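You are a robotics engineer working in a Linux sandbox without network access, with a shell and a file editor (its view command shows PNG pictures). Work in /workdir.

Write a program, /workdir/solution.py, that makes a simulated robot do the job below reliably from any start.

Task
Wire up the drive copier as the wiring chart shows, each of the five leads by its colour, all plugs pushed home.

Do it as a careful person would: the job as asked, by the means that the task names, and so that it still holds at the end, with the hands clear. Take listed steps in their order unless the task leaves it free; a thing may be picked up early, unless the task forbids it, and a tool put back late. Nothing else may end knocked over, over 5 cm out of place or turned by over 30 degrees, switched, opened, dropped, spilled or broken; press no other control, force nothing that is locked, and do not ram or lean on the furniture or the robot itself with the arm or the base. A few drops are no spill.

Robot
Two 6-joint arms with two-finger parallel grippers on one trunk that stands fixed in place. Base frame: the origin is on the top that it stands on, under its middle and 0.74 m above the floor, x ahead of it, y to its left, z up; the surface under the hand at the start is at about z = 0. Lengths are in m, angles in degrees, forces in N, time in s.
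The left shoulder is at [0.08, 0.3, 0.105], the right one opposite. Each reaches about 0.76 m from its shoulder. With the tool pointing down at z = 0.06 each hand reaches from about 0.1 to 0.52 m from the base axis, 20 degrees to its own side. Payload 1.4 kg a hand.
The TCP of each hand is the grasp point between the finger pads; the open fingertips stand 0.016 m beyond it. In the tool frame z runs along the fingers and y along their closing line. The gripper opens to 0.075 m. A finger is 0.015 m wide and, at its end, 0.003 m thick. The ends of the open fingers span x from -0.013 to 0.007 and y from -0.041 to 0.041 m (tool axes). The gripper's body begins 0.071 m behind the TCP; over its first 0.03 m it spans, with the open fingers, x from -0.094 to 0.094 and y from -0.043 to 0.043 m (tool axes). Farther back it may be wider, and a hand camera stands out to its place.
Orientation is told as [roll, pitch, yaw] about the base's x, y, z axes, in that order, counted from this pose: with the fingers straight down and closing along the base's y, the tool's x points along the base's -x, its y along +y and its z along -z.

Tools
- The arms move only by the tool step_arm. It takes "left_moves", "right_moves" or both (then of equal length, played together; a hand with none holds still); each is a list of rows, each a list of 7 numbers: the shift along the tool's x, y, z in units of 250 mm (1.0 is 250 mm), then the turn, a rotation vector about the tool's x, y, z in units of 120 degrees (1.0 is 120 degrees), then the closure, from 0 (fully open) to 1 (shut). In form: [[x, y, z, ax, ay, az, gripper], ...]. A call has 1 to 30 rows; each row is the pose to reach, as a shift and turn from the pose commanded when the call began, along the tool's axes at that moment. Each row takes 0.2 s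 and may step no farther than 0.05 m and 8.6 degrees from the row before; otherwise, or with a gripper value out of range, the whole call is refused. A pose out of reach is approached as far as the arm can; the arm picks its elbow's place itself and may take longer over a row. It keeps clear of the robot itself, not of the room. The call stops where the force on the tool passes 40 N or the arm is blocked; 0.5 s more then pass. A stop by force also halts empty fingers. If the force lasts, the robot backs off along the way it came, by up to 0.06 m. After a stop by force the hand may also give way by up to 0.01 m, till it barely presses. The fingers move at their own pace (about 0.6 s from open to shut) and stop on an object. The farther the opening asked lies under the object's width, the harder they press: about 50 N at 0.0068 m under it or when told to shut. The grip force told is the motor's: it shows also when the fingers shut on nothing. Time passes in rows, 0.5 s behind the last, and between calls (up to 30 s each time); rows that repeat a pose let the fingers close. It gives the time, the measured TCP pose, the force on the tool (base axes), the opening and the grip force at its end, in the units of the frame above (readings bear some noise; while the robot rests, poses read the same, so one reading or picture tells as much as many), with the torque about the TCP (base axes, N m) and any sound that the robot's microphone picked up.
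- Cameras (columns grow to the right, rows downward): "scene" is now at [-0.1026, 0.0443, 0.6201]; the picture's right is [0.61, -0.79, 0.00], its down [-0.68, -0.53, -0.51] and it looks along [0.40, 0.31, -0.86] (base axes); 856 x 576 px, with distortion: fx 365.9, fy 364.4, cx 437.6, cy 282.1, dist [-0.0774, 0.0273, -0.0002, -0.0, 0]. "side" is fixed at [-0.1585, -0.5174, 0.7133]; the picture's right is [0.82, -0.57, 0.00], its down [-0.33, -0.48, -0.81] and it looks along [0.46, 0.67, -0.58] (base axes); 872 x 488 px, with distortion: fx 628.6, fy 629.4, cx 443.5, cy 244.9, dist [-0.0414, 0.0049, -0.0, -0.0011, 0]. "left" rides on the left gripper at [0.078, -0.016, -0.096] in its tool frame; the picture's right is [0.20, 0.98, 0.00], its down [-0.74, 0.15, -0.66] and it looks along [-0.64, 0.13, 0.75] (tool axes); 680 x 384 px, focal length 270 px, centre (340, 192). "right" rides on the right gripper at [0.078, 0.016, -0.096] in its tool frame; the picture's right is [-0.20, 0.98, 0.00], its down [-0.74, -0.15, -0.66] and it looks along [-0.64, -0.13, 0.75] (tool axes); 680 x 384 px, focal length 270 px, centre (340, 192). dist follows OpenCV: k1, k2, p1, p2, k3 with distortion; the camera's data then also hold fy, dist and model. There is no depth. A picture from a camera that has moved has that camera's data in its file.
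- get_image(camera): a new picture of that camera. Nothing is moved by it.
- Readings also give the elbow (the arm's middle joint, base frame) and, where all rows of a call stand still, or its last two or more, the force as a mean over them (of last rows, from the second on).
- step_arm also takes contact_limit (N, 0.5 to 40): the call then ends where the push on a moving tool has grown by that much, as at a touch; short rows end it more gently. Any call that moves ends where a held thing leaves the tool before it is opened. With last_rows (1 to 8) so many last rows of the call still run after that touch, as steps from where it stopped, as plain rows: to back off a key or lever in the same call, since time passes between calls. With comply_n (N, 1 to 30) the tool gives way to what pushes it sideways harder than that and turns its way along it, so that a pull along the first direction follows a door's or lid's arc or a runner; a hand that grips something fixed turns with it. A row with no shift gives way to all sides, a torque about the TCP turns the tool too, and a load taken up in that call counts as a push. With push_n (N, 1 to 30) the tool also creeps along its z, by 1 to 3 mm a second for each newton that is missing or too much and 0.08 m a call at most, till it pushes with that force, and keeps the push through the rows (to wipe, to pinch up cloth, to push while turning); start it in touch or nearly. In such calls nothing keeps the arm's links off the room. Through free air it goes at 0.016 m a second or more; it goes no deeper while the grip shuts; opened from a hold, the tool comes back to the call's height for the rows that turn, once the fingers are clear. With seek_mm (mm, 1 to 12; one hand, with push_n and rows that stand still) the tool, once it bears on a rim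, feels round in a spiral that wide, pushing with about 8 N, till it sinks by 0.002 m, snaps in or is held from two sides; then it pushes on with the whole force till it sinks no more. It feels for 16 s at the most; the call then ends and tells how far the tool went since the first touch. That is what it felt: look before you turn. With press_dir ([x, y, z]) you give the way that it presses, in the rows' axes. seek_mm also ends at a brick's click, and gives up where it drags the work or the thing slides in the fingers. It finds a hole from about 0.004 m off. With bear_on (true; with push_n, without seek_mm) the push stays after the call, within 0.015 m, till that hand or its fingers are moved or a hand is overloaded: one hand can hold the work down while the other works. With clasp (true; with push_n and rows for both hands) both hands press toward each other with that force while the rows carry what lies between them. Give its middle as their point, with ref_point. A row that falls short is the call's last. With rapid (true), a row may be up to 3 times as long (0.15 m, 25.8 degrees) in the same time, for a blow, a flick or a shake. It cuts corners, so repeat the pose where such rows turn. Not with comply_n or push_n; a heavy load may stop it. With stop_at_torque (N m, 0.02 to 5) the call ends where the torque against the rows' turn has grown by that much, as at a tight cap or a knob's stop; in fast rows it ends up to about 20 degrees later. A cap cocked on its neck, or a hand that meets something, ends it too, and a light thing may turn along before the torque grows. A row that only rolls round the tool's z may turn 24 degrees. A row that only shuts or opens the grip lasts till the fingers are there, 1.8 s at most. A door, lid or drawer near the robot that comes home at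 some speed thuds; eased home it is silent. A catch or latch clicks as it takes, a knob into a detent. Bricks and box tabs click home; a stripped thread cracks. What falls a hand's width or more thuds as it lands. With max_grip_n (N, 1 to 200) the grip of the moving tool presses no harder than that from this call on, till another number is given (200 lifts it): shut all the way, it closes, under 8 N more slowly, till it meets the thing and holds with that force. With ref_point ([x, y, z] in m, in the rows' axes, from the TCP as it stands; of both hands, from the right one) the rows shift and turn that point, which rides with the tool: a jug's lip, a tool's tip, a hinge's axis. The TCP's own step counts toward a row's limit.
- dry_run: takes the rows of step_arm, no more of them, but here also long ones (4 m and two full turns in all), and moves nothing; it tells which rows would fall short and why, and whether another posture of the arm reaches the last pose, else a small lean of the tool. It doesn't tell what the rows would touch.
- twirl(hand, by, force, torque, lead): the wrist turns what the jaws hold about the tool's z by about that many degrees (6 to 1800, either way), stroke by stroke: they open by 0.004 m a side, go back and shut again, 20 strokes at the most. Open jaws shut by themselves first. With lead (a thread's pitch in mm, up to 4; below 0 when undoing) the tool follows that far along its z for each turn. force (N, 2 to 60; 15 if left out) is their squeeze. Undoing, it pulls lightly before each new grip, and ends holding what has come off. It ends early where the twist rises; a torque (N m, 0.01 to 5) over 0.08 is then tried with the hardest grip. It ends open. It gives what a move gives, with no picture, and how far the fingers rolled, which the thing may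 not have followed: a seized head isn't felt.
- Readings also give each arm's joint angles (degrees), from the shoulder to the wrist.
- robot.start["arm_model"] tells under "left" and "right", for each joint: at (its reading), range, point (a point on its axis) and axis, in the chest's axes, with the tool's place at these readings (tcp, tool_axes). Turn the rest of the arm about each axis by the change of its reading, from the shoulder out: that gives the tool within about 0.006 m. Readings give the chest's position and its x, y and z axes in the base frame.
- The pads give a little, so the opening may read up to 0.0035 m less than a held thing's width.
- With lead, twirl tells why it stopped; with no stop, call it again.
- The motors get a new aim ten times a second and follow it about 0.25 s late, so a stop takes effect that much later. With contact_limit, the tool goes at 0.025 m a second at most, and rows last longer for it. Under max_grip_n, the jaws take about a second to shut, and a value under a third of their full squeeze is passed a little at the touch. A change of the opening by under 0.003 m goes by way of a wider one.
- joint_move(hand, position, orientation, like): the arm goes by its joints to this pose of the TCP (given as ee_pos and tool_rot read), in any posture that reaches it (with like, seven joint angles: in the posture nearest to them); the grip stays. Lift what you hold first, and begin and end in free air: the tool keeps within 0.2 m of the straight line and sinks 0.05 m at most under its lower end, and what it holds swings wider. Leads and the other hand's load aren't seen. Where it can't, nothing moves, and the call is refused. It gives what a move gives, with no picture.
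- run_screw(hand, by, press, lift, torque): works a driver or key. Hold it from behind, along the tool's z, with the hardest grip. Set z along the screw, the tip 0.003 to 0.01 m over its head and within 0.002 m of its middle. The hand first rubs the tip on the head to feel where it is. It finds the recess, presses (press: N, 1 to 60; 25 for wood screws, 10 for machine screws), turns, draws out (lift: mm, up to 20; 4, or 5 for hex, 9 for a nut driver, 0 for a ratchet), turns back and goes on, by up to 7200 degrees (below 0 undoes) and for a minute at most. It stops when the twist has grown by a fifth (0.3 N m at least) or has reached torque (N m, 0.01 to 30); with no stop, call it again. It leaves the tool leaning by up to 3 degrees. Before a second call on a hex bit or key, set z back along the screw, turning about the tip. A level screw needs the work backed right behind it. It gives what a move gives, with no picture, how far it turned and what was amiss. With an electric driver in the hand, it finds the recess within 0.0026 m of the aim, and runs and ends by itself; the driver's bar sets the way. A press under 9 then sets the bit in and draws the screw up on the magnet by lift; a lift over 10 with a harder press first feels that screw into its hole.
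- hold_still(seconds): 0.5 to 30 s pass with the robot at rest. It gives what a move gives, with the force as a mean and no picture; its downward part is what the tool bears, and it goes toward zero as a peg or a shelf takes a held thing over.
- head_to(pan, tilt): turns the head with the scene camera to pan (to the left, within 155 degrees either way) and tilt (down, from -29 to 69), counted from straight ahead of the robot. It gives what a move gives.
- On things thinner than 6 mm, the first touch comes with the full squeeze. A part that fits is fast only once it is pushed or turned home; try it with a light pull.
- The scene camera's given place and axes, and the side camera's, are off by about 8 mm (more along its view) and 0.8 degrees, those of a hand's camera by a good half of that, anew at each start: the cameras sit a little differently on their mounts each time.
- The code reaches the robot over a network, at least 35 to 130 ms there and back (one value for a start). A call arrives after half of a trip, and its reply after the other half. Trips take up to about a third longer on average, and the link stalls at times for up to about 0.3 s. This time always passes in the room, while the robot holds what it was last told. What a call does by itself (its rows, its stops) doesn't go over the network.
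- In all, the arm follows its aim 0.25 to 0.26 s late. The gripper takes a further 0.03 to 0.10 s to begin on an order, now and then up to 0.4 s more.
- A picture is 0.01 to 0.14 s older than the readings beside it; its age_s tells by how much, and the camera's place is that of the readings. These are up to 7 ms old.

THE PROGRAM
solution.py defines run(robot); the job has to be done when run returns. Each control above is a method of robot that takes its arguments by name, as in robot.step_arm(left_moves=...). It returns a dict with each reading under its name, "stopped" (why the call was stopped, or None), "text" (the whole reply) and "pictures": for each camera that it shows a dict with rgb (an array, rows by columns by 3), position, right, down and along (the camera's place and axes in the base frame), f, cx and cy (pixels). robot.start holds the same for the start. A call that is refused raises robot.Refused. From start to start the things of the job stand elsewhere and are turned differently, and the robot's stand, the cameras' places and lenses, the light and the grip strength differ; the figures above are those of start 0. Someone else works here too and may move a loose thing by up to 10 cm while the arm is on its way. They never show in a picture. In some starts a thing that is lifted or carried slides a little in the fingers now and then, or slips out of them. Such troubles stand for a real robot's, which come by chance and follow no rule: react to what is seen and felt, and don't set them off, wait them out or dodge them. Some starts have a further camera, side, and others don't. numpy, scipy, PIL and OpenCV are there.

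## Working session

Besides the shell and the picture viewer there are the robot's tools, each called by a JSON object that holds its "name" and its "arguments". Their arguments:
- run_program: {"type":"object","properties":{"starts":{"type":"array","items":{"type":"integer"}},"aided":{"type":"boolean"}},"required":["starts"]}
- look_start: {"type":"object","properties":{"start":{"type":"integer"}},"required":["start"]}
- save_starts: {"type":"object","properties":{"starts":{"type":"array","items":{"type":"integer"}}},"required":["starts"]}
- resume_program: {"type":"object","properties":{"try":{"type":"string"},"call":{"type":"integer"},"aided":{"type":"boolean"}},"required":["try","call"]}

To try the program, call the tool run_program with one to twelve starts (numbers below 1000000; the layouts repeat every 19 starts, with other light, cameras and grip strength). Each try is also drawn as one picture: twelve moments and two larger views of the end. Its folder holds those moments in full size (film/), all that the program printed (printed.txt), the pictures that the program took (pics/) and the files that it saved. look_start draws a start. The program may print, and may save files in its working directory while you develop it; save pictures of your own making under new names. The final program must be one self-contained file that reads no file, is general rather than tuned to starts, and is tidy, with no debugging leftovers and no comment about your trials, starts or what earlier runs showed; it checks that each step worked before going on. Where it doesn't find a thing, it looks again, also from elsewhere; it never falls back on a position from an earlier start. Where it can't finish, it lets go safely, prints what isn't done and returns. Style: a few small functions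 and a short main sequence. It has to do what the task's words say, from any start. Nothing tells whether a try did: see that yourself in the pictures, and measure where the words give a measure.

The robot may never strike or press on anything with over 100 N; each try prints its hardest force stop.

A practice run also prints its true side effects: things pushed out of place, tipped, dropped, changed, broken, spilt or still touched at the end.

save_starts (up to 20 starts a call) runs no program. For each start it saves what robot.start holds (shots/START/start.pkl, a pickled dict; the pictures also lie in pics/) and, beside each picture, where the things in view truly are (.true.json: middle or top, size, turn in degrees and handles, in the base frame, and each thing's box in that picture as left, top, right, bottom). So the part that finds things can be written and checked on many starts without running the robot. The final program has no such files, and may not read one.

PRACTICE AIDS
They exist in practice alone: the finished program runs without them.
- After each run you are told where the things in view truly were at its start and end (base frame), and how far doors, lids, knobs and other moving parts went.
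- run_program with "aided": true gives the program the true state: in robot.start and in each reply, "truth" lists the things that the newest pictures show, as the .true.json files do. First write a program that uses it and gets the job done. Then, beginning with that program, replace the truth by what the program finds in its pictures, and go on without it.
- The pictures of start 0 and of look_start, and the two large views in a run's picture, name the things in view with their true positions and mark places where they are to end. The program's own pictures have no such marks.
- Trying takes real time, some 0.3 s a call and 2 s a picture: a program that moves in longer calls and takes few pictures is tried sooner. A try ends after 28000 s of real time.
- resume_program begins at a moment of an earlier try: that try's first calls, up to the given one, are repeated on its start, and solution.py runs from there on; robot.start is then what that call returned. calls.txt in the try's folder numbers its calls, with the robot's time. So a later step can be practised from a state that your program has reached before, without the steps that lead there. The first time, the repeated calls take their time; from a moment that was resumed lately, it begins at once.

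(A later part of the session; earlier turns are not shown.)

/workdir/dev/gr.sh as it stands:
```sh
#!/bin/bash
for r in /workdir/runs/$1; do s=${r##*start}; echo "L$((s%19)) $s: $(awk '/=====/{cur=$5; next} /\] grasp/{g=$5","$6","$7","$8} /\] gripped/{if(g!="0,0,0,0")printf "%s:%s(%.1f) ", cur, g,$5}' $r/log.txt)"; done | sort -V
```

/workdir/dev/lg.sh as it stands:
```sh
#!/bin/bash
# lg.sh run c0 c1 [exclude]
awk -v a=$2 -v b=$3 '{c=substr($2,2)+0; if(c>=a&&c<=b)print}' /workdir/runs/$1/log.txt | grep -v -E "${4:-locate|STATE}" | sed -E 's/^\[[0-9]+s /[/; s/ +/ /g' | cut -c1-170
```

{"name": "run_program", "arguments": {"starts": [38001,57003,76004,95005,114006,133008,152009,171012,190013,209017,228000,247007], "aided": true}}

```text
start 38001: the program ran to its end; ended at 552 s after 507 calls; force stops 0; side effects: none; picture: runs/034_start38001/film.png
truly, at the start (base frame, m): yellow network lead middle [0.334, 0.394, 0.003]; yellow network plug middle [0.333, 0.592, 0.007], turned 0.0 degrees; yellow network plug middle [0.336, 0.196, 0.007], turned -179.0 degrees; red power lead middle [0.293, 0.448, 0.003]; red power plug middle [0.294, 0.646, 0.006], turned -1.0 degrees; red power plug middle [0.29, 0.251, 0.006], turned 179.0 degrees; green data lead middle [0.261, 0.326, 0.003]; green data plug middle [0.253, 0.523, 0.005], turned 3.0 degrees; green data plug middle [0.27, 0.129, 0.005], turned -177.0 degrees; black power lead middle [0.194, 0.44, 0.003]; black power plug middle [0.237, 0.632, 0.006], turned -12.0 degrees; black power plug middle [0.148, 0.248, 0.006], turned 171.0 degrees; blue data lead middle [0.179, 0.276, 0.004]; blue data plug middle [0.161, 0.469, 0.005], turned -8.0 degrees; blue data plug middle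 [0.211, 0.082, 0.005], turned -175.0 degrees; knurled board screw middle [0.336, -0.272, 0.02], turned -90.0 degrees
truly, at the end (base frame, m): yellow network lead middle [0.286, 0.247, 0.012]; yellow network plug middle [0.388, 0.321, 0.026], turned -90.0 degrees; yellow network plug middle [0.388, 0.171, 0.026], turned -90.0 degrees; red power lead middle [0.282, 0.447, 0.012]; red power plug middle [0.385, 0.489, 0.026], turned -90.0 degrees; red power plug middle [0.385, 0.435, 0.026], turned -90.0 degrees; green data lead middle [0.281, 0.303, 0.013]; green data plug middle [0.385, 0.359, 0.026], turned -90.0 degrees; green data plug middle [0.385, 0.252, 0.026], turned -90.0 degrees; black power lead middle [0.28, 0.554, 0.013]; black power plug middle [0.385, 0.581, 0.026], turned -90.0 degrees; black power plug middle [0.385, 0.525, 0.026], turned -90.0 degrees; blue data lead middle [0.295, 0.507, 0.015]; blue data plug middle [0.385, 0.619, 0.026], turned -89.0 degrees; blue data plug middle [0.385, 0.397, 0.026], turned -90.0 degrees; knurled board screw middle [0.336, -0.272, 0.02], turned -90.0 degrees

start 57003: the program ran to its end; ended at 431 s after 375 calls; force stops 0; side effects: none; picture: runs/034_start57003/film.png
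truly, at the start (base frame, m): yellow network lead middle [0.321, 0.323, 0.003]; yellow network plug middle [0.339, 0.52, 0.007], turned -8.0 degrees; yellow network plug middle [0.317, 0.125, 0.007], turned -179.0 degrees; red power lead middle [0.302, 0.425, 0.003]; red power plug middle [0.317, 0.622, 0.006], turned -4.0 degrees; red power plug middle [0.286, 0.229, 0.006], turned 176.0 degrees; green data lead middle [0.243, 0.387, 0.003]; green data plug middle [0.256, 0.584, 0.005], turned -4.0 degrees; green data plug middle [0.232, 0.19, 0.005], turned 176.0 degrees; black power lead middle [0.198, 0.452, 0.003]; black power plug middle [0.185, 0.649, 0.006], turned 4.0 degrees; black power plug middle [0.21, 0.255, 0.006], turned -176.0 degrees; blue data lead middle [0.147, 0.445, 0.003]; blue data plug middle [0.121, 0.64, 0.005], turned 8.0 degrees; blue data plug middle [0.172, 0.25, 0.005], turned -172.0 degrees; knurled board screw middle [0.336, -0.272, 0.02], turned -90.0 degrees
truly, at the end (base frame, m): yellow network lead middle [0.286, 0.248, 0.013]; yellow network plug middle [0.388, 0.321, 0.026], turned -90.0 degrees; yellow network plug middle [0.388, 0.171, 0.026], turned -90.0 degrees; red power lead middle [0.281, 0.45, 0.012]; red power plug middle [0.385, 0.489, 0.026], turned -90.0 degrees; red power plug middle [0.385, 0.435, 0.026], turned -90.0 degrees; green data lead middle [0.281, 0.304, 0.013]; green data plug middle [0.385, 0.359, 0.026], turned -90.0 degrees; green data plug middle [0.385, 0.252, 0.026], turned -90.0 degrees; black power lead middle [0.282, 0.539, 0.011]; black power plug middle [0.385, 0.581, 0.025], turned -90.0 degrees; black power plug middle [0.385, 0.525, 0.025], turned -90.0 degrees; blue data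 lead middle [0.294, 0.506, 0.017]; blue data plug middle [0.385, 0.619, 0.026], turned -89.0 degrees; blue data plug middle [0.385, 0.397, 0.026], turned -91.0 degrees; knurled board screw middle [0.336, -0.272, 0.02], turned -90.0 degrees

start 76004: the program ran to its end; ended at 437 s after 367 calls; force stops 0; side effects: none; picture: runs/034_start76004/film.png
truly, at the start (base frame, m): yellow network lead middle [0.338, 0.363, 0.004]; yellow network plug middle [0.316, 0.559, 0.007], turned 0.0 degrees; yellow network plug middle [0.353, 0.168, 0.007], turned -178.0 degrees; red power lead middle [0.329, 0.448, 0.003]; red power plug middle [0.36, 0.638, 0.006], turned 2.0 degrees; red power plug middle [0.301, 0.26, 0.006], turned -172.0 degrees; green data lead middle [0.255, 0.364, 0.003]; green data plug middle [0.245, 0.561, 0.005], turned 3.0 degrees; green data plug middle [0.266, 0.167, 0.005], turned -177.0 degrees; black power lead middle [0.176, 0.44, 0.003]; black power plug middle [0.193, 0.636, 0.006], turned -5.0 degrees; black power plug middle [0.16, 0.243, 0.006], turned 175.0 degrees; blue data lead middle [0.159, 0.325, 0.003]; blue data plug middle [0.164, 0.522, 0.005], turned 1.0 degrees; blue data plug middle [0.144, 0.129, 0.005], turned 175.0 degrees; knurled board screw middle [0.336, -0.272, 0.02], turned -90.0 degrees
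truly, at the end (base frame, m): yellow network lead middle [0.286, 0.248, 0.012]; yellow network plug middle [0.388, 0.321, 0.026], turned -90.0 degrees; yellow network plug middle [0.388, 0.171, 0.026], turned -90.0 degrees; red power lead middle [0.329, 0.42, 0.011]; red power plug middle [0.385, 0.488, 0.026], turned -88.0 degrees; red power plug middle [0.385, 0.435, 0.026], turned -89.0 degrees; green data lead middle [0.281, 0.304, 0.013]; green data plug middle [0.385, 0.359, 0.026], turned -90.0 degrees; green data plug middle [0.385, 0.252, 0.025], turned -90.0 degrees; black power lead middle [0.284, 0.534, 0.012]; black power plug middle [0.385, 0.581, 0.026], turned -90.0 degrees; black power plug middle [0.385, 0.525, 0.025], turned -90.0 degrees; blue data lead middle [0.296, 0.51, 0.018]; blue data plug middle [0.385, 0.618, 0.026], turned -88.0 degrees; blue data plug middle [0.385, 0.397, 0.026], turned -90.0 degrees; knurled board screw middle [0.336, -0.272, 0.02], turned -90.0 degrees

start 95005: the program ran to its end; ended at 475 s after 396 calls; force stops 0; side effects: none; picture: runs/034_start95005/film.png
truly, at the start (base frame, m): yellow network lead middle [0.339, 0.355, 0.004]; yellow network plug middle [0.327, 0.551, 0.007], turned -6.0 degrees; yellow network plug middle [0.362, 0.159, 0.007], turned -177.0 degrees; red power lead middle [0.327, 0.431, 0.003]; red power plug middle [0.363, 0.613, 0.006], turned 15.0 degrees; red power plug middle [0.301, 0.247, 0.006], turned -172.0 degrees; green data lead middle [0.246, 0.325, 0.003]; green data plug middle [0.253, 0.521, 0.005], turned -2.0 degrees; green data plug middle [0.24, 0.127, 0.005], turned 178.0 degrees; black power lead middle [0.211, 0.445, 0.003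]; black power plug middle [0.203, 0.642, 0.006], turned 2.0 degrees; black power plug middle [0.219, 0.248, 0.006], turned -178.0 degrees; blue data lead middle [0.143, 0.357, 0.003]; blue data plug middle [0.1, 0.55, 0.005], turned 12.0 degrees; blue data plug middle [0.184, 0.165, 0.005], turned -168.0 degrees; knurled board screw middle [0.336, -0.272, 0.02], turned -90.0 degrees
truly, at the end (base frame, m): yellow network lead middle [0.286, 0.248, 0.012]; yellow network plug middle [0.388, 0.321, 0.026], turned -90.0 degrees; yellow network plug middle [0.388, 0.171, 0.026], turned -90.0 degrees; red power lead middle [0.324, 0.415, 0.012]; red power plug middle [0.385, 0.488, 0.026], turned -87.0 degrees; red power plug middle [0.385, 0.435, 0.026], turned -90.0 degrees; green data lead middle [0.281, 0.303, 0.012]; green data plug middle [0.385, 0.359, 0.026], turned -90.0 degrees; green data plug middle [0.385, 0.252, 0.025], turned -90.0 degrees; black power lead middle [0.281, 0.56, 0.012]; black power plug middle [0.385, 0.581, 0.026], turned -90.0 degrees; black power plug middle [0.385, 0.525, 0.025], turned -90.0 degrees; blue data lead middle [0.293, 0.505, 0.021]; blue data plug middle [0.384, 0.618, 0.026], turned -87.0 degrees; blue data plug middle [0.385, 0.397, 0.025], turned -90.0 degrees; knurled board screw middle [0.336, -0.272, 0.02], turned -90.0 degrees

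start 114006: the program ran to its end; ended at 447 s after 387 calls; force stops 0; side effects: none; picture: runs/034_start114006/film.png
truly, at the start (base frame, m): yellow network lead middle [0.339, 0.332, 0.003]; yellow network plug middle [0.349, 0.529, 0.007], turned -3.0 degrees; yellow network plug middle [0.329, 0.134, 0.007], turned 177.0 degrees; red power lead middle [0.305, 0.455, 0.003]; red power plug middle [0.329, 0.651, 0.006], turned -7.0 degrees; red power plug middle [0.279, 0.26, 0.006], turned 173.0 degrees; green data lead middle [0.254, 0.357, 0.003]; green data plug middle [0.258, 0.554, 0.005], turned -1.0 degrees; green data plug middle [0.25, 0.16, 0.005], turned 179.0 degrees; black power lead middle [0.227, 0.429, 0.003]; black power plug middle [0.233, 0.626, 0.006], turned -2.0 degrees; black power plug middle [0.222, 0.232, 0.006], turned 178.0 degrees; blue data lead middle [0.162, 0.33, 0.003]; blue data plug middle [0.132, 0.525, 0.005], turned 9.0 degrees; blue data plug middle [0.191, 0.135, 0.005], turned -171.0 degrees; knurled board screw middle [0.336, -0.272, 0.02], turned -90.0 degrees
truly, at the end (base frame, m): yellow network lead middle [0.286, 0.248, 0.012]; yellow network plug middle [0.388, 0.321, 0.026], turned -90.0 degrees; yellow network plug middle [0.388, 0.171, 0.026], turned -90.0 degrees; red power lead middle [0.281, 0.449, 0.012]; red power plug middle [0.385, 0.489, 0.026], turned -90.0 degrees; red power plug middle [0.385, 0.435, 0.026], turned -90.0 degrees; green data lead middle [0.281, 0.303, 0.013]; green data plug middle [0.385, 0.359, 0.026], turned -90.0 degrees; green data plug middle [0.385, 0.252, 0.026], turned -90.0 degrees; black power lead middle [0.284, 0.534, 0.012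]; black power plug middle [0.385, 0.581, 0.026], turned -90.0 degrees; black power plug middle [0.385, 0.525, 0.026], turned -90.0 degrees; blue data lead middle [0.294, 0.506, 0.017]; blue data plug middle [0.384, 0.618, 0.026], turned -88.0 degrees; blue data plug middle [0.385, 0.397, 0.026], turned -90.0 degrees; knurled board screw middle [0.336, -0.272, 0.02], turned -90.0 degrees

start 133008: the program ran to its end; ended at 491 s after 428 calls; force stops 0; side effects: none; picture: runs/034_start133008/film.png
truly, at the start (base frame, m): yellow network lead middle [0.328, 0.301, 0.003]; yellow network plug middle [0.313, 0.498, 0.007], turned 4.0 degrees; yellow network plug middle [0.343, 0.103, 0.007], turned -176.0 degrees; red power lead middle [0.346, 0.43, 0.003]; red power plug middle [0.333, 0.627, 0.006], turned 3.0 degrees; red power plug middle [0.357, 0.233, 0.006], turned -177.0 degrees; green data lead middle [0.24, 0.268, 0.003]; green data plug middle [0.24, 0.465, 0.005], turned -1.0 degrees; green data plug middle [0.243, 0.071, 0.005], turned -179.0 degrees; black power lead middle [0.189, 0.45, 0.004]; black power plug middle [0.169, 0.646, 0.006], turned 5.0 degrees; black power plug middle [0.204, 0.254, 0.006], turned -179.0 degrees; blue data lead middle [0.216, 0.449, 0.003]; blue data plug middle [0.271, 0.638, 0.005], turned -18.0 degrees; blue data plug middle [0.158, 0.261, 0.005], turned 164.0 degrees; knurled board screw middle [0.336, -0.272, 0.02], turned -90.0 degrees
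truly, at the end (base frame, m): yellow network lead middle [0.286, 0.247, 0.013]; yellow network plug middle [0.388, 0.321, 0.026], turned -90.0 degrees; yellow network plug middle [0.388, 0.171, 0.026], turned -90.0 degrees; red power lead middle [0.289, 0.432, 0.012]; red power plug middle [0.385, 0.489, 0.025], turned -90.0 degrees; red power plug middle [0.385, 0.435, 0.026], turned -90.0 degrees; green data lead middle [0.281, 0.303, 0.013]; green data plug middle [0.385, 0.359, 0.026], turned -90.0 degrees; green data plug middle [0.385, 0.252, 0.026], turned -90.0 degrees; black power lead middle [0.28, 0.548, 0.012]; black power plug middle [0.385, 0.581, 0.026], turned -90.0 degrees; black power plug middle [0.385, 0.525, 0.025], turned -89.0 degrees; blue data lead middle [0.294, 0.507, 0.013]; blue data plug middle [0.385, 0.618, 0.026], turned -88.0 degrees; blue data plug middle [0.385, 0.397, 0.026], turned -90.0 degrees; knurled board screw middle [0.336, -0.272, 0.02], turned -90.0 degrees

start 152009: the program ran to its end; ended at 467 s after 406 calls; force stops 0; side effects: none; picture: runs/034_start152009/film.png
truly, at the start (base frame, m): yellow network lead middle [0.354, 0.456, 0.003]; yellow network plug middle [0.35, 0.654, 0.007], turned 1.0 degrees; yellow network plug middle [0.358, 0.258, 0.007], turned -179.0 degrees; red power lead middle [0.306, 0.382, 0.003]; red power plug middle [0.315, 0.579, 0.006], turned -1.0 degrees; red power plug middle [0.305, 0.185, 0.006], turned 179.0 degrees; green data lead middle [0.299, 0.29, 0.004]; green data plug middle [0.335, 0.482, 0.005], turned -3.0 degrees; green data plug middle [0.251, 0.1, 0.005], turned 171.0 degrees; black power lead middle [0.188, 0.442, 0.003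]; black power plug middle [0.144, 0.635, 0.006], turned 13.0 degrees; black power plug middle [0.232, 0.25, 0.006], turned -167.0 degrees; blue data lead middle [0.172, 0.343, 0.003]; blue data plug middle [0.187, 0.539, 0.005], turned -5.0 degrees; blue data plug middle [0.156, 0.146, 0.005], turned 175.0 degrees; knurled board screw middle [0.336, -0.272, 0.02], turned -90.0 degrees
truly, at the end (base frame, m): yellow network lead middle [0.286, 0.247, 0.012]; yellow network plug middle [0.388, 0.321, 0.026], turned -90.0 degrees; yellow network plug middle [0.388, 0.171, 0.026], turned -90.0 degrees; red power lead middle [0.294, 0.427, 0.01]; red power plug middle [0.385, 0.489, 0.025], turned -90.0 degrees; red power plug middle [0.385, 0.435, 0.026], turned -89.0 degrees; green data lead middle [0.281, 0.303, 0.012]; green data plug middle [0.385, 0.359, 0.025], turned -90.0 degrees; green data plug middle [0.385, 0.252, 0.025], turned -90.0 degrees; black power lead middle [0.28, 0.557, 0.012]; black power plug middle [0.385, 0.525, 0.026], turned -90.0 degrees; blue data lead middle [0.295, 0.507, 0.012]; blue data plug middle [0.385, 0.619, 0.026], turned -89.0 degrees; blue data plug middle [0.385, 0.397, 0.026], turned -90.0 degrees; knurled board screw middle [0.336, -0.272, 0.02], turned -90.0 degrees; new board middle [0.366, -0.22, 0.021], turned -90.0 degrees

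start 171012: the program ran to its end; ended at 456 s after 369 calls; force stops 0; side effects: none; picture: runs/034_start171012/film.png
truly, at the start (base frame, m): yellow network lead middle [0.36, 0.35, 0.003]; yellow network plug middle [0.36, 0.548, 0.007], turned 0.0 degrees; yellow network plug middle [0.36, 0.152, 0.007], turned 180.0 degrees; red power lead middle [0.276, 0.426, 0.003]; red power plug middle [0.261, 0.623, 0.006], turned 4.0 degrees; red power plug middle [0.289, 0.229, 0.006], turned -176.0 degrees; green data lead middle [0.238, 0.322, 0.003]; green data plug middle [0.25, 0.518, 0.005], turned -3.0 degrees; green data plug middle [0.227, 0.125, 0.005], turned 177.0 degrees; black power lead middle [0.219, 0.407, 0.003]; black power plug middle [0.218, 0.604, 0.006], turned 0.0 degrees; black power plug middle [0.22, 0.21, 0.006], turned -180.0 degrees; blue data lead middle [0.175, 0.411, 0.003]; blue data plug middle [0.178, 0.608, 0.005], turned -1.0 degrees; blue data plug middle [0.17, 0.214, 0.005], turned 179.0 degrees; knurled board screw middle [0.336, -0.272, 0.02], turned -90.0 degrees
truly, at the end (base frame, m): yellow network lead middle [0.286, 0.247, 0.012]; yellow network plug middle [0.388, 0.321, 0.026], turned -90.0 degrees; yellow network plug middle [0.388, 0.171, 0.026], turned -90.0 degrees; red power lead middle [0.282, 0.447, 0.012]; red power plug middle [0.385, 0.489, 0.026], turned -90.0 degrees; red power plug middle [0.385, 0.435, 0.026], turned -90.0 degrees; green data lead middle [0.281, 0.304, 0.013]; green data plug middle [0.385, 0.359, 0.026], turned -90.0 degrees; green data plug middle [0.385, 0.252, 0.026], turned -90.0 degrees; black power lead middle [0.28, 0.55, 0.011]; black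 power plug middle [0.385, 0.581, 0.026], turned -90.0 degrees; black power plug middle [0.385, 0.525, 0.025], turned -90.0 degrees; blue data lead middle [0.294, 0.505, 0.016]; blue data plug middle [0.385, 0.618, 0.026], turned -88.0 degrees; blue data plug middle [0.385, 0.397, 0.026], turned -90.0 degrees; knurled board screw middle [0.336, -0.272, 0.02], turned -90.0 degrees

start 190013: the program ran to its end; ended at 508 s after 420 calls; force stops 0; side effects: none; picture: runs/034_start190013/film.png
truly, at the start (base frame, m): yellow network lead middle [0.339, 0.3, 0.003]; yellow network plug middle [0.341, 0.498, 0.007], turned -3.0 degrees; yellow network plug middle [0.344, 0.102, 0.007], turned -178.0 degrees; red power lead middle [0.297, 0.356, 0.003]; red power plug middle [0.289, 0.553, 0.006], turned 2.0 degrees; red power plug middle [0.305, 0.16, 0.006], turned -173.0 degrees; green data lead middle [0.258, 0.326, 0.003]; green data plug middle [0.25, 0.522, 0.005], turned 2.0 degrees; green data plug middle [0.267, 0.129, 0.005], turned -178.0 degrees; black power lead middle [0.323, 0.423, 0.003]; black power plug middle [0.338, 0.62, 0.006], turned -4.0 degrees; black power plug middle [0.311, 0.227, 0.006], turned 179.0 degrees; blue data lead middle [0.187, 0.441, 0.003]; blue data plug middle [0.204, 0.637, 0.005], turned -5.0 degrees; blue data plug middle [0.168, 0.245, 0.005], turned 175.0 degrees; knurled board screw middle [0.336, -0.272, 0.02], turned -90.0 degrees
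truly, at the end (base frame, m): yellow network lead middle [0.286, 0.248, 0.012]; yellow network plug middle [0.388, 0.321, 0.026], turned -90.0 degrees; yellow network plug middle [0.388, 0.171, 0.026], turned -90.0 degrees; red power lead middle [0.286, 0.435, 0.012]; red power plug middle [0.385, 0.489, 0.025], turned -90.0 degrees; red power plug middle [0.385, 0.435, 0.026], turned -90.0 degrees; green data lead middle [0.281, 0.304, 0.013]; green data plug middle [0.385, 0.359, 0.026], turned -90.0 degrees; green data plug middle [0.385, 0.252, 0.026], turned -90.0 degrees; black power lead middle [0.292, 0.516, 0.013]; black power plug middle [0.385, 0.58, 0.026], turned -88.0 degrees; black power plug middle [0.385, 0.525, 0.026], turned -89.0 degrees; blue data lead middle [0.294, 0.505, 0.016]; blue data plug middle [0.385, 0.618, 0.026], turned -88.0 degrees; blue data plug middle [0.385, 0.397, 0.026], turned -90.0 degrees; knurled board screw middle [0.336, -0.272, 0.02], turned -90.0 degrees

start 209017: the program ran to its end; ended at 434 s after 377 calls; force stops 0; side effects: none; picture: runs/034_start209017/film.png
truly, at the start (base frame, m): yellow network lead middle [0.348, 0.416, 0.003]; yellow network plug middle [0.345, 0.614, 0.007], turned 1.0 degrees; yellow network plug middle [0.35, 0.218, 0.007], turned -179.0 degrees; red power lead middle [0.333, 0.323, 0.003]; red power plug middle [0.315, 0.519, 0.006], turned 9.0 degrees; red power plug middle [0.333, 0.126, 0.006], turned 179.0 degrees; green data lead middle [0.233, 0.366, 0.003]; green data plug middle [0.243, 0.562, 0.005], turned -3.0 degrees; green data plug middle [0.224, 0.169, 0.005], turned 176.0 degrees; black power lead middle [0.193, 0.435, 0.003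]; black power plug middle [0.17, 0.631, 0.006], turned 7.0 degrees; black power plug middle [0.217, 0.24, 0.006], turned -173.0 degrees; blue data lead middle [0.168, 0.27, 0.003]; blue data plug middle [0.211, 0.462, 0.005], turned -15.0 degrees; blue data plug middle [0.134, 0.076, 0.005], turned 170.0 degrees; knurled board screw middle [0.336, -0.272, 0.02], turned -90.0 degrees
truly, at the end (base frame, m): yellow network lead middle [0.286, 0.248, 0.012]; yellow network plug middle [0.388, 0.321, 0.026], turned -90.0 degrees; yellow network plug middle [0.388, 0.171, 0.026], turned -90.0 degrees; red power lead middle [0.284, 0.441, 0.012]; red power plug middle [0.385, 0.489, 0.026], turned -90.0 degrees; red power plug middle [0.385, 0.435, 0.026], turned -90.0 degrees; green data lead middle [0.281, 0.303, 0.013]; green data plug middle [0.385, 0.359, 0.026], turned -90.0 degrees; green data plug middle [0.385, 0.252, 0.026], turned -90.0 degrees; black power lead middle [0.283, 0.534, 0.013]; black power plug middle [0.385, 0.581, 0.025], turned -90.0 degrees; black power plug middle [0.385, 0.525, 0.026], turned -90.0 degrees; blue data lead middle [0.295, 0.506, 0.014]; blue data plug middle [0.385, 0.618, 0.026], turned -88.0 degrees; blue data plug middle [0.385, 0.397, 0.026], turned -90.0 degrees; knurled board screw middle [0.336, -0.272, 0.02], turned -90.0 degrees

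start 228000: the program ran to its end; ended at 437 s after 376 calls; force stops 0; side effects: none; picture: runs/034_start228000/film.png
truly, at the start (base frame, m): yellow network lead middle [0.327, 0.345, 0.003]; yellow network plug middle [0.312, 0.542, 0.007], turned 5.0 degrees; yellow network plug middle [0.343, 0.147, 0.007], turned -175.0 degrees; red power lead middle [0.332, 0.455, 0.003]; red power plug middle [0.317, 0.652, 0.006], turned 4.0 degrees; red power plug middle [0.345, 0.258, 0.006], turned -176.0 degrees; green data lead middle [0.246, 0.27, 0.003]; green data plug middle [0.282, 0.463, 0.005], turned -18.0 degrees; green data plug middle [0.239, 0.074, 0.005], turned 180.0 degrees; black power lead middle [0.213, 0.428, 0.004]; black power plug middle [0.235, 0.624, 0.006], turned -3.0 degrees; black power plug middle [0.176, 0.235, 0.006], turned 168.0 degrees; blue data lead middle [0.188, 0.318, 0.003]; blue data plug middle [0.179, 0.515, 0.005], turned 2.0 degrees; blue data plug middle [0.196, 0.121, 0.005], turned -178.0 degrees; knurled board screw middle [0.336, -0.272, 0.02], turned -90.0 degrees
truly, at the end (base frame, m): yellow network lead middle [0.286, 0.248, 0.012]; yellow network plug middle [0.388, 0.321, 0.026], turned -90.0 degrees; yellow network plug middle [0.388, 0.171, 0.026], turned -90.0 degrees; red power lead middle [0.281, 0.477, 0.012]; red power plug middle [0.385, 0.488, 0.026], turned -88.0 degrees; red power plug middle [0.385, 0.435, 0.026], turned -90.0 degrees; green data lead middle [0.281, 0.304, 0.012]; green data plug middle [0.385, 0.359, 0.026], turned -90.0 degrees; green data plug middle [0.385, 0.252, 0.026], turned -90.0 degrees; black power lead middle [0.296, 0.52, 0.014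]; black power plug middle [0.385, 0.581, 0.026], turned -89.0 degrees; black power plug middle [0.385, 0.525, 0.026], turned -90.0 degrees; blue data lead middle [0.297, 0.497, 0.015]; blue data plug middle [0.385, 0.397, 0.026], turned -90.0 degrees; knurled board screw middle [0.336, -0.272, 0.02], turned -90.0 degrees; new board middle [0.366, -0.22, 0.021], turned -90.0 degrees

start 247007: the program ran to its end; ended at 470 s after 391 calls; force stops 0; side effects: none; picture: runs/034_start247007/film.png
truly, at the start (base frame, m): yellow network lead middle [0.33, 0.435, 0.003]; yellow network plug middle [0.322, 0.633, 0.007], turned 2.0 degrees; yellow network plug middle [0.339, 0.237, 0.007], turned -178.0 degrees; red power lead middle [0.295, 0.434, 0.003]; red power plug middle [0.291, 0.631, 0.006], turned -4.0 degrees; red power plug middle [0.317, 0.238, 0.006], turned -174.0 degrees; green data lead middle [0.263, 0.275, 0.003]; green data plug middle [0.262, 0.467, 0.005], turned -21.0 degrees; green data plug middle [0.293, 0.081, 0.005], turned -176.0 degrees; black power lead middle [0.233, 0.454, 0.003]; black power plug middle [0.249, 0.651, 0.006], turned -4.0 degrees; black power plug middle [0.218, 0.257, 0.006], turned 176.0 degrees; blue data lead middle [0.167, 0.328, 0.003]; blue data plug middle [0.115, 0.518, 0.005], turned 15.0 degrees; blue data plug middle [0.218, 0.138, 0.005], turned -165.0 degrees; knurled board screw middle [0.336, -0.272, 0.02], turned -90.0 degrees
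truly, at the end (base frame, m): yellow network lead middle [0.286, 0.248, 0.013]; yellow network plug middle [0.388, 0.321, 0.026], turned -90.0 degrees; yellow network plug middle [0.388, 0.171, 0.026], turned -90.0 degrees; red power lead middle [0.287, 0.443, 0.013]; red power plug middle [0.385, 0.489, 0.026], turned -90.0 degrees; red power plug middle [0.385, 0.435, 0.026], turned -90.0 degrees; green data lead middle [0.281, 0.304, 0.013]; green data plug middle [0.385, 0.359, 0.026], turned -90.0 degrees; green data plug middle [0.385, 0.252, 0.026], turned -90.0 degrees; black power lead middle [0.28, 0.56, 0.011]; black power plug middle [0.385, 0.581, 0.026], turned -90.0 degrees; black power plug middle [0.385, 0.525, 0.025], turned -90.0 degrees; blue data lead middle [0.294, 0.505, 0.017]; blue data plug middle [0.385, 0.619, 0.025], turned -88.0 degrees; blue data plug middle [0.385, 0.397, 0.027], turned -90.0 degrees; knurled board screw middle [0.336, -0.272, 0.02], turned -90.0 degrees
```

```bash
cd /workdir; python3 dev/sum.py '034*' 8 | cut -c1-200; dev/gr.sh '034*'
```

```text
034_start38001 548s c505  |3:GapH |4:GapH |5:GaaaapH |0:Gaphpaapapapaaphpaaphpaaphp!D |0:GaapH |1:GaaaapH |2:GapH |8:GD |9:GaapH |7:GaaapH |6:GapH |8:GaapH [0,0,0,0,0,0,0,0,0,0]
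   0 c218 v57 the plug has not snapped home
034_start57003 427s c373  |3:GapH |4:GapH |1:GaapH |2:GapH |0:GapH |5:GapH |8:GD |9:GapH |7:GapH |6:GapH |8:GapH [0,0,0,0,0,0,0,0,0,0]
034_start76004 433s c365  |3:GapH |4:GapH |1:GapH |2:GapH |5:GapH |0:GapH |8:GD |9:GapH |7:GapH |6:GapH |8:GapH [0,0,0,0,0,0,0,0,0,0]
034_start95005 471s c394  |3:GapH |4:GaapH |1:GapH |2:GapH |5:GapaapH |0:GaapH |8:GD |9:GapH |7:GapH |6:GaapH |8:GapH [-1,0,0,0,0,0,0,0,0,0]
   c165 v43 NOTE berth 0.03
034_start114006 444s c385  |3:GapH |4:GapH |1:GapH |2:GapH |5:GapH |0:GaapH |8:GD |9:GapH |7:GapH |6:GaapH |8:GapH [-1,0,0,0,0,0,0,0,0,0]
   c137 v38 NOTE berth 0.03
   c163 v44 NOTE berth 0.015
034_start133008 487s c426  |3:GapH |4:GaapH |1:GapH |2:GaapH |0:GaaphpaapH |5:GDGaapH |8:GD |9:GapH |7:GapH |6:GapH |8:GapapapH [0,0,0,0,0,0,0,0,0,0]
034_start152009 464s c404  |3:GapH |4:GaapH |5:GapH |0:GaapH |1:GapH |2:GapH |8:GD |9:GapH |7:GapH |6:GapH |8:GaapH [0,0,0,0,0,0,0,0,0,0]
   c102 v30 NOTE berth 0.015
   c103 v30 ["row 16 (row 16: the arm would meet the robot's body; short by 0.002 m and 3"]
   c107 v30 NOTE berth 0.03
034_start171012 451s c367  |3:GapH |4:GaaapH |1:GapH |2:GapH |0:GapH |5:GapH |8:GD |9:GapH |7:GaapH |6:GapH |8:GapH [0,0,0,0,0,0,0,0,0,0]
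034_start190013 504s c418  |1:GapH |2:GapH |3:GapH |4:GapH |0:GaaaaaphpaapH |5:GDGaapapH |8:GD |9:GapH |7:GapH |6:GaapH |8:GapH [0,0,0,0,0,0,0,0,0,0]
   c341 v78 NOTE berth 0.015
034_start209017 430s c375  |3:GapH |4:GaapH |5:GaaaapH |0:GapH |1:GapH |2:GapH |8:GD |9:GapH |7:GaaapH |6:GaapH |8:GapH [0,0,0,0,0,0,0,0,0,0]
   c188 v49 NOTE berth 0.03
   c298 v70 NOTE berth 0.015
034_start228000 434s c374  |3:GapH |4:GapH |5:GaapH |0:GaapH |1:GaaapH |2:GaapH |8:GD |9:GapH |7:GapH |6:GapH |8:GapH [0,0,0,0,0,0,0,0,0,0]
034_start247007 466s c389  |3:GapH |4:GapH |1:GaaapH |2:GapH |5:GapapapapapH |0:GapH |8:GD |9:GapH |7:GapH |6:GapH |8:GaapH [0,0,0,0,0,0,0,0,0,0]
L0 228000: 2:0,0,20,0(1.2) 
L1 38001: 0:0,0,-20,-12(0.4) 2:0,0,20,-12(1.4) 
L3 57003: 5:0,0,20,-12(1.3) 
L4 76004: 3:0,0,-10,0(0.9) 2:0,0,20,-12(1.0) 5:0,0,-10,0(1.1) 
L5 95005: 3:0,0,-20,-12(0.9) 5:0,0,-10,0(1.3) 
L6 114006: 
L7 247007: 
L8 133008: 5:0,50,20,0(1.1) 
L9 152009: 5:0,0,-10,0(1.1) 
L12 171012: 5:0,0,20,-12(1.1) 9:0,0,10,0(1.4) 
L13 190013: 5:0,18,10,0(1.3) 
L17 209017: 
```

```bash
cd /workdir && dev/lg.sh 034_start38001 150 192 'locate|STATE' | cut -c1-150; echo; grep -n "========= [50]" runs/034_start247007/log.txt | cut -c1-40; dev/lg.sh 034_start247007 135 178 'locate|STATE' | cut -c1-150; echo; cat runs/03[2-4]*/log.txt | awk '/\] gripped/{print $5}' | sort -n | awk '{printf "%.1f\n",$1}' | uniq -c | tr '\n' ';' | tr -s ' '
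```

```text
[c158 v37] grasp 0 0 -20 -12
[c162 v37] at [-0.39 0.15 1.7 0. 0.17 0.16] (158,497,5|-39,90,h10) (385,397,26|-90,90,h10)
[c163 v37] gripped 0.4
[c171 v39] hold [ 0.2 -0.07 0.59 -0. 0.6 0. ] (351,621,27|-84,91,h14) (385,397,26|-90,90,h10)
[c172 v40] held [ 0.08 -0.2 0.38 0. -0.14 0. ] (351,621,27|-84,91,h14) (385,397,26|-90,90,h10)
[c173 v40] approach [-0.73 0.11 0.46] [ 0. -0.06 -0.23]
[c175 v41] held [-0.79 -0.01 0.55 0. -1.09 0. ] (377,619,26|-84,91,h15) (385,397,26|-90,90,h10)
[c175 v41] pressed [ 2.85 -1.12 2.34] seen [ 0.34 -0.42 1.12 -0.07 -1.38 -0.22]
[c176 v41] pushed 18 False [-0.03 -0.37 0.69]
[c177 v42] held [-0.7 0.03 0.6 0. -1.82 -0. ] (377,619,26|-83,90,h13) (385,397,26|-90,90,h10)
[c177 v42] pressed [-0.03 -0.37 0.69] seen [-0.96 -0.23 1.24 -0.99 -0.68 1.14]
[c179 v43] held [-0.29 -0.21 -0.08 0. -0.2 0. ] (364,619,19|-85,91,h13) (385,397,26|-90,90,h10)
[c180 v43] approach [-1.3 2.07 -0.96] [ 0. -1.09 0.25]
[c181 v43] approach [-0.99 -0.4 0.45] [ 0. -0.89 0.02]
[c183 v44] held [-0.99 -0.1 0.13 0. -0.49 -0. ] (377,619,26|-85,91,h15) (385,397,26|-90,90,h10)
[c183 v44] pressed [ 2.64 -1.62 2.15] seen [ 0.03 -0.02 1.86 -0.09 -0.82 -0.23]
[c185 v45] held [-0.57 -0.17 -0.31 0. 0.65 -0. ] (364,617,22|-86,90,h13) (385,397,26|-90,90,h10)
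[c186 v45] approach [-1.18 0.01 0.78] [ 0. -0.9 -0.36]
[c188 v46] held [-0.92 -0.11 -0. 0. 0.29 -0. ] (377,620,26|-85,91,h13) (385,397,26|-90,90,h10)
[c188 v46] pressed [ 2.17 -1.19 2.55] seen [-0.17 0.44 2.28 -0.19 -0.67 -0.15]
[c190 v47] held [-0.21 -0.2 0.66 0. -2.32 0. ] (364,616,22|-86,90,h13) (385,397,26|-90,90,h10)
[c191 v47] approach [-1.58 -0.83 0.02] [ 0. -0.48 -0.37]

124:[186s c149 v42] ========= 5 blue [0.
170:[241s c195 v56] ========= 0 blue [0.
[c135 v38] gripped 1.1
[c142 v40] hold [ 0.26 -0.05 0.07 0. 0.56 -0. ] (385,581,25|-90,92,h13) (348,525,25|-90,91,h12)
[c143 v41] held [-0.35 -0.06 -0.05 0. 0.48 0. ] (385,581,25|-90,92,h13) (348,525,25|-90,91,h12)
[c144 v41] approach [-0.8 0.02 -0.4 ] [ 0. -0.01 0.2 ]
[c146 v42] held [-0.08 -0.06 -0.06 -0. 0.44 0. ] (385,581,25|-90,92,h13) (379,525,25|-90,92,h13)
[c146 v42] pressed [ 7.11 -2.26 1.69] seen [ 4.43 -0.31 -0.4 0.02 -1.03 -0.6 ]
[c147 v42] !! ['heard: snap']
[c147 v42] pushed 18 True [10.22 -0.71 -0. ]
[c149 v42] ========= 5 blue [0.3 0.51 0.58 0.43 0.39 0.39] [-0.04 -0.07 -0.09 0.03 -0.04 0.04]
[c152 v43] spot blue [(2.44, 219.0, 139.0, 5.0, -74)]
[c153 v43] grasp 0 0 0 0
[c157 v44] spot blue [(2.4, 219.0, 138.0, 5.0, -74)]
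[c158 v44] grasp 0 0 0 0
[c159 v44] at [-0.75 -0.37 -0.34 -0.22 0.15 -0.16] (115,518,5|15,90,h10) (218,138,5|-165,90,h10)
[c160 v44] gripped 1.3
[c168 v46] hold [-0.1 -0.25 1.55 0. -6.04 0. ] (99,560,5|-8,90,h10) (350,397,25|-90,90,h11)
[c169 v47] held [-0.01 -0.17 0.04 -0. -0.23 -0. ] (99,560,5|-8,90,h10) (350,397,25|-90,90,h10)
[c170 v47] approach [-0.54 -0.14 -1.06] [0. 0.07 0.53]
[c172 v48] held [-2.83 -0.12 -1.19 -0. -0.13 0. ] (99,560,5|-8,90,h10) (376,396,22|-90,86,h14)
[c172 v48] pressed [ 3.04 -1.29 1.06] seen [-2.4 -0.81 -2.48 0.06 -2.21 -0.1 ]
[c174 v49] held [-0.41 -0.35 0.74 -0. -2.48 0. ] (99,560,5|-7,90,h10) (363,396,22|-90,86,h14)
[c175 v49] approach [-0.17 0.76 0.54] [ 0. -0.31 0.26]
[c177 v50] held [-3.11 0.02 -1.63 -0. -1.23 -0. ] (99,560,5|-7,90,h10) (376,399,24|-90,84,h15)
[c177 v50] pressed [ 3. -0.39 2.38] seen [-2.54 1.55 -2.21 0.03 -1.85 0.12]

 1 0.4; 1 0.6; 1 0.7; 6 0.8; 19 0.9; 44 1.0; 78 1.1; 99 1.2; 81 1.3; 50 1.4; 19 1.5; 5 1.6; 2 1.7; 1 2.8;
```

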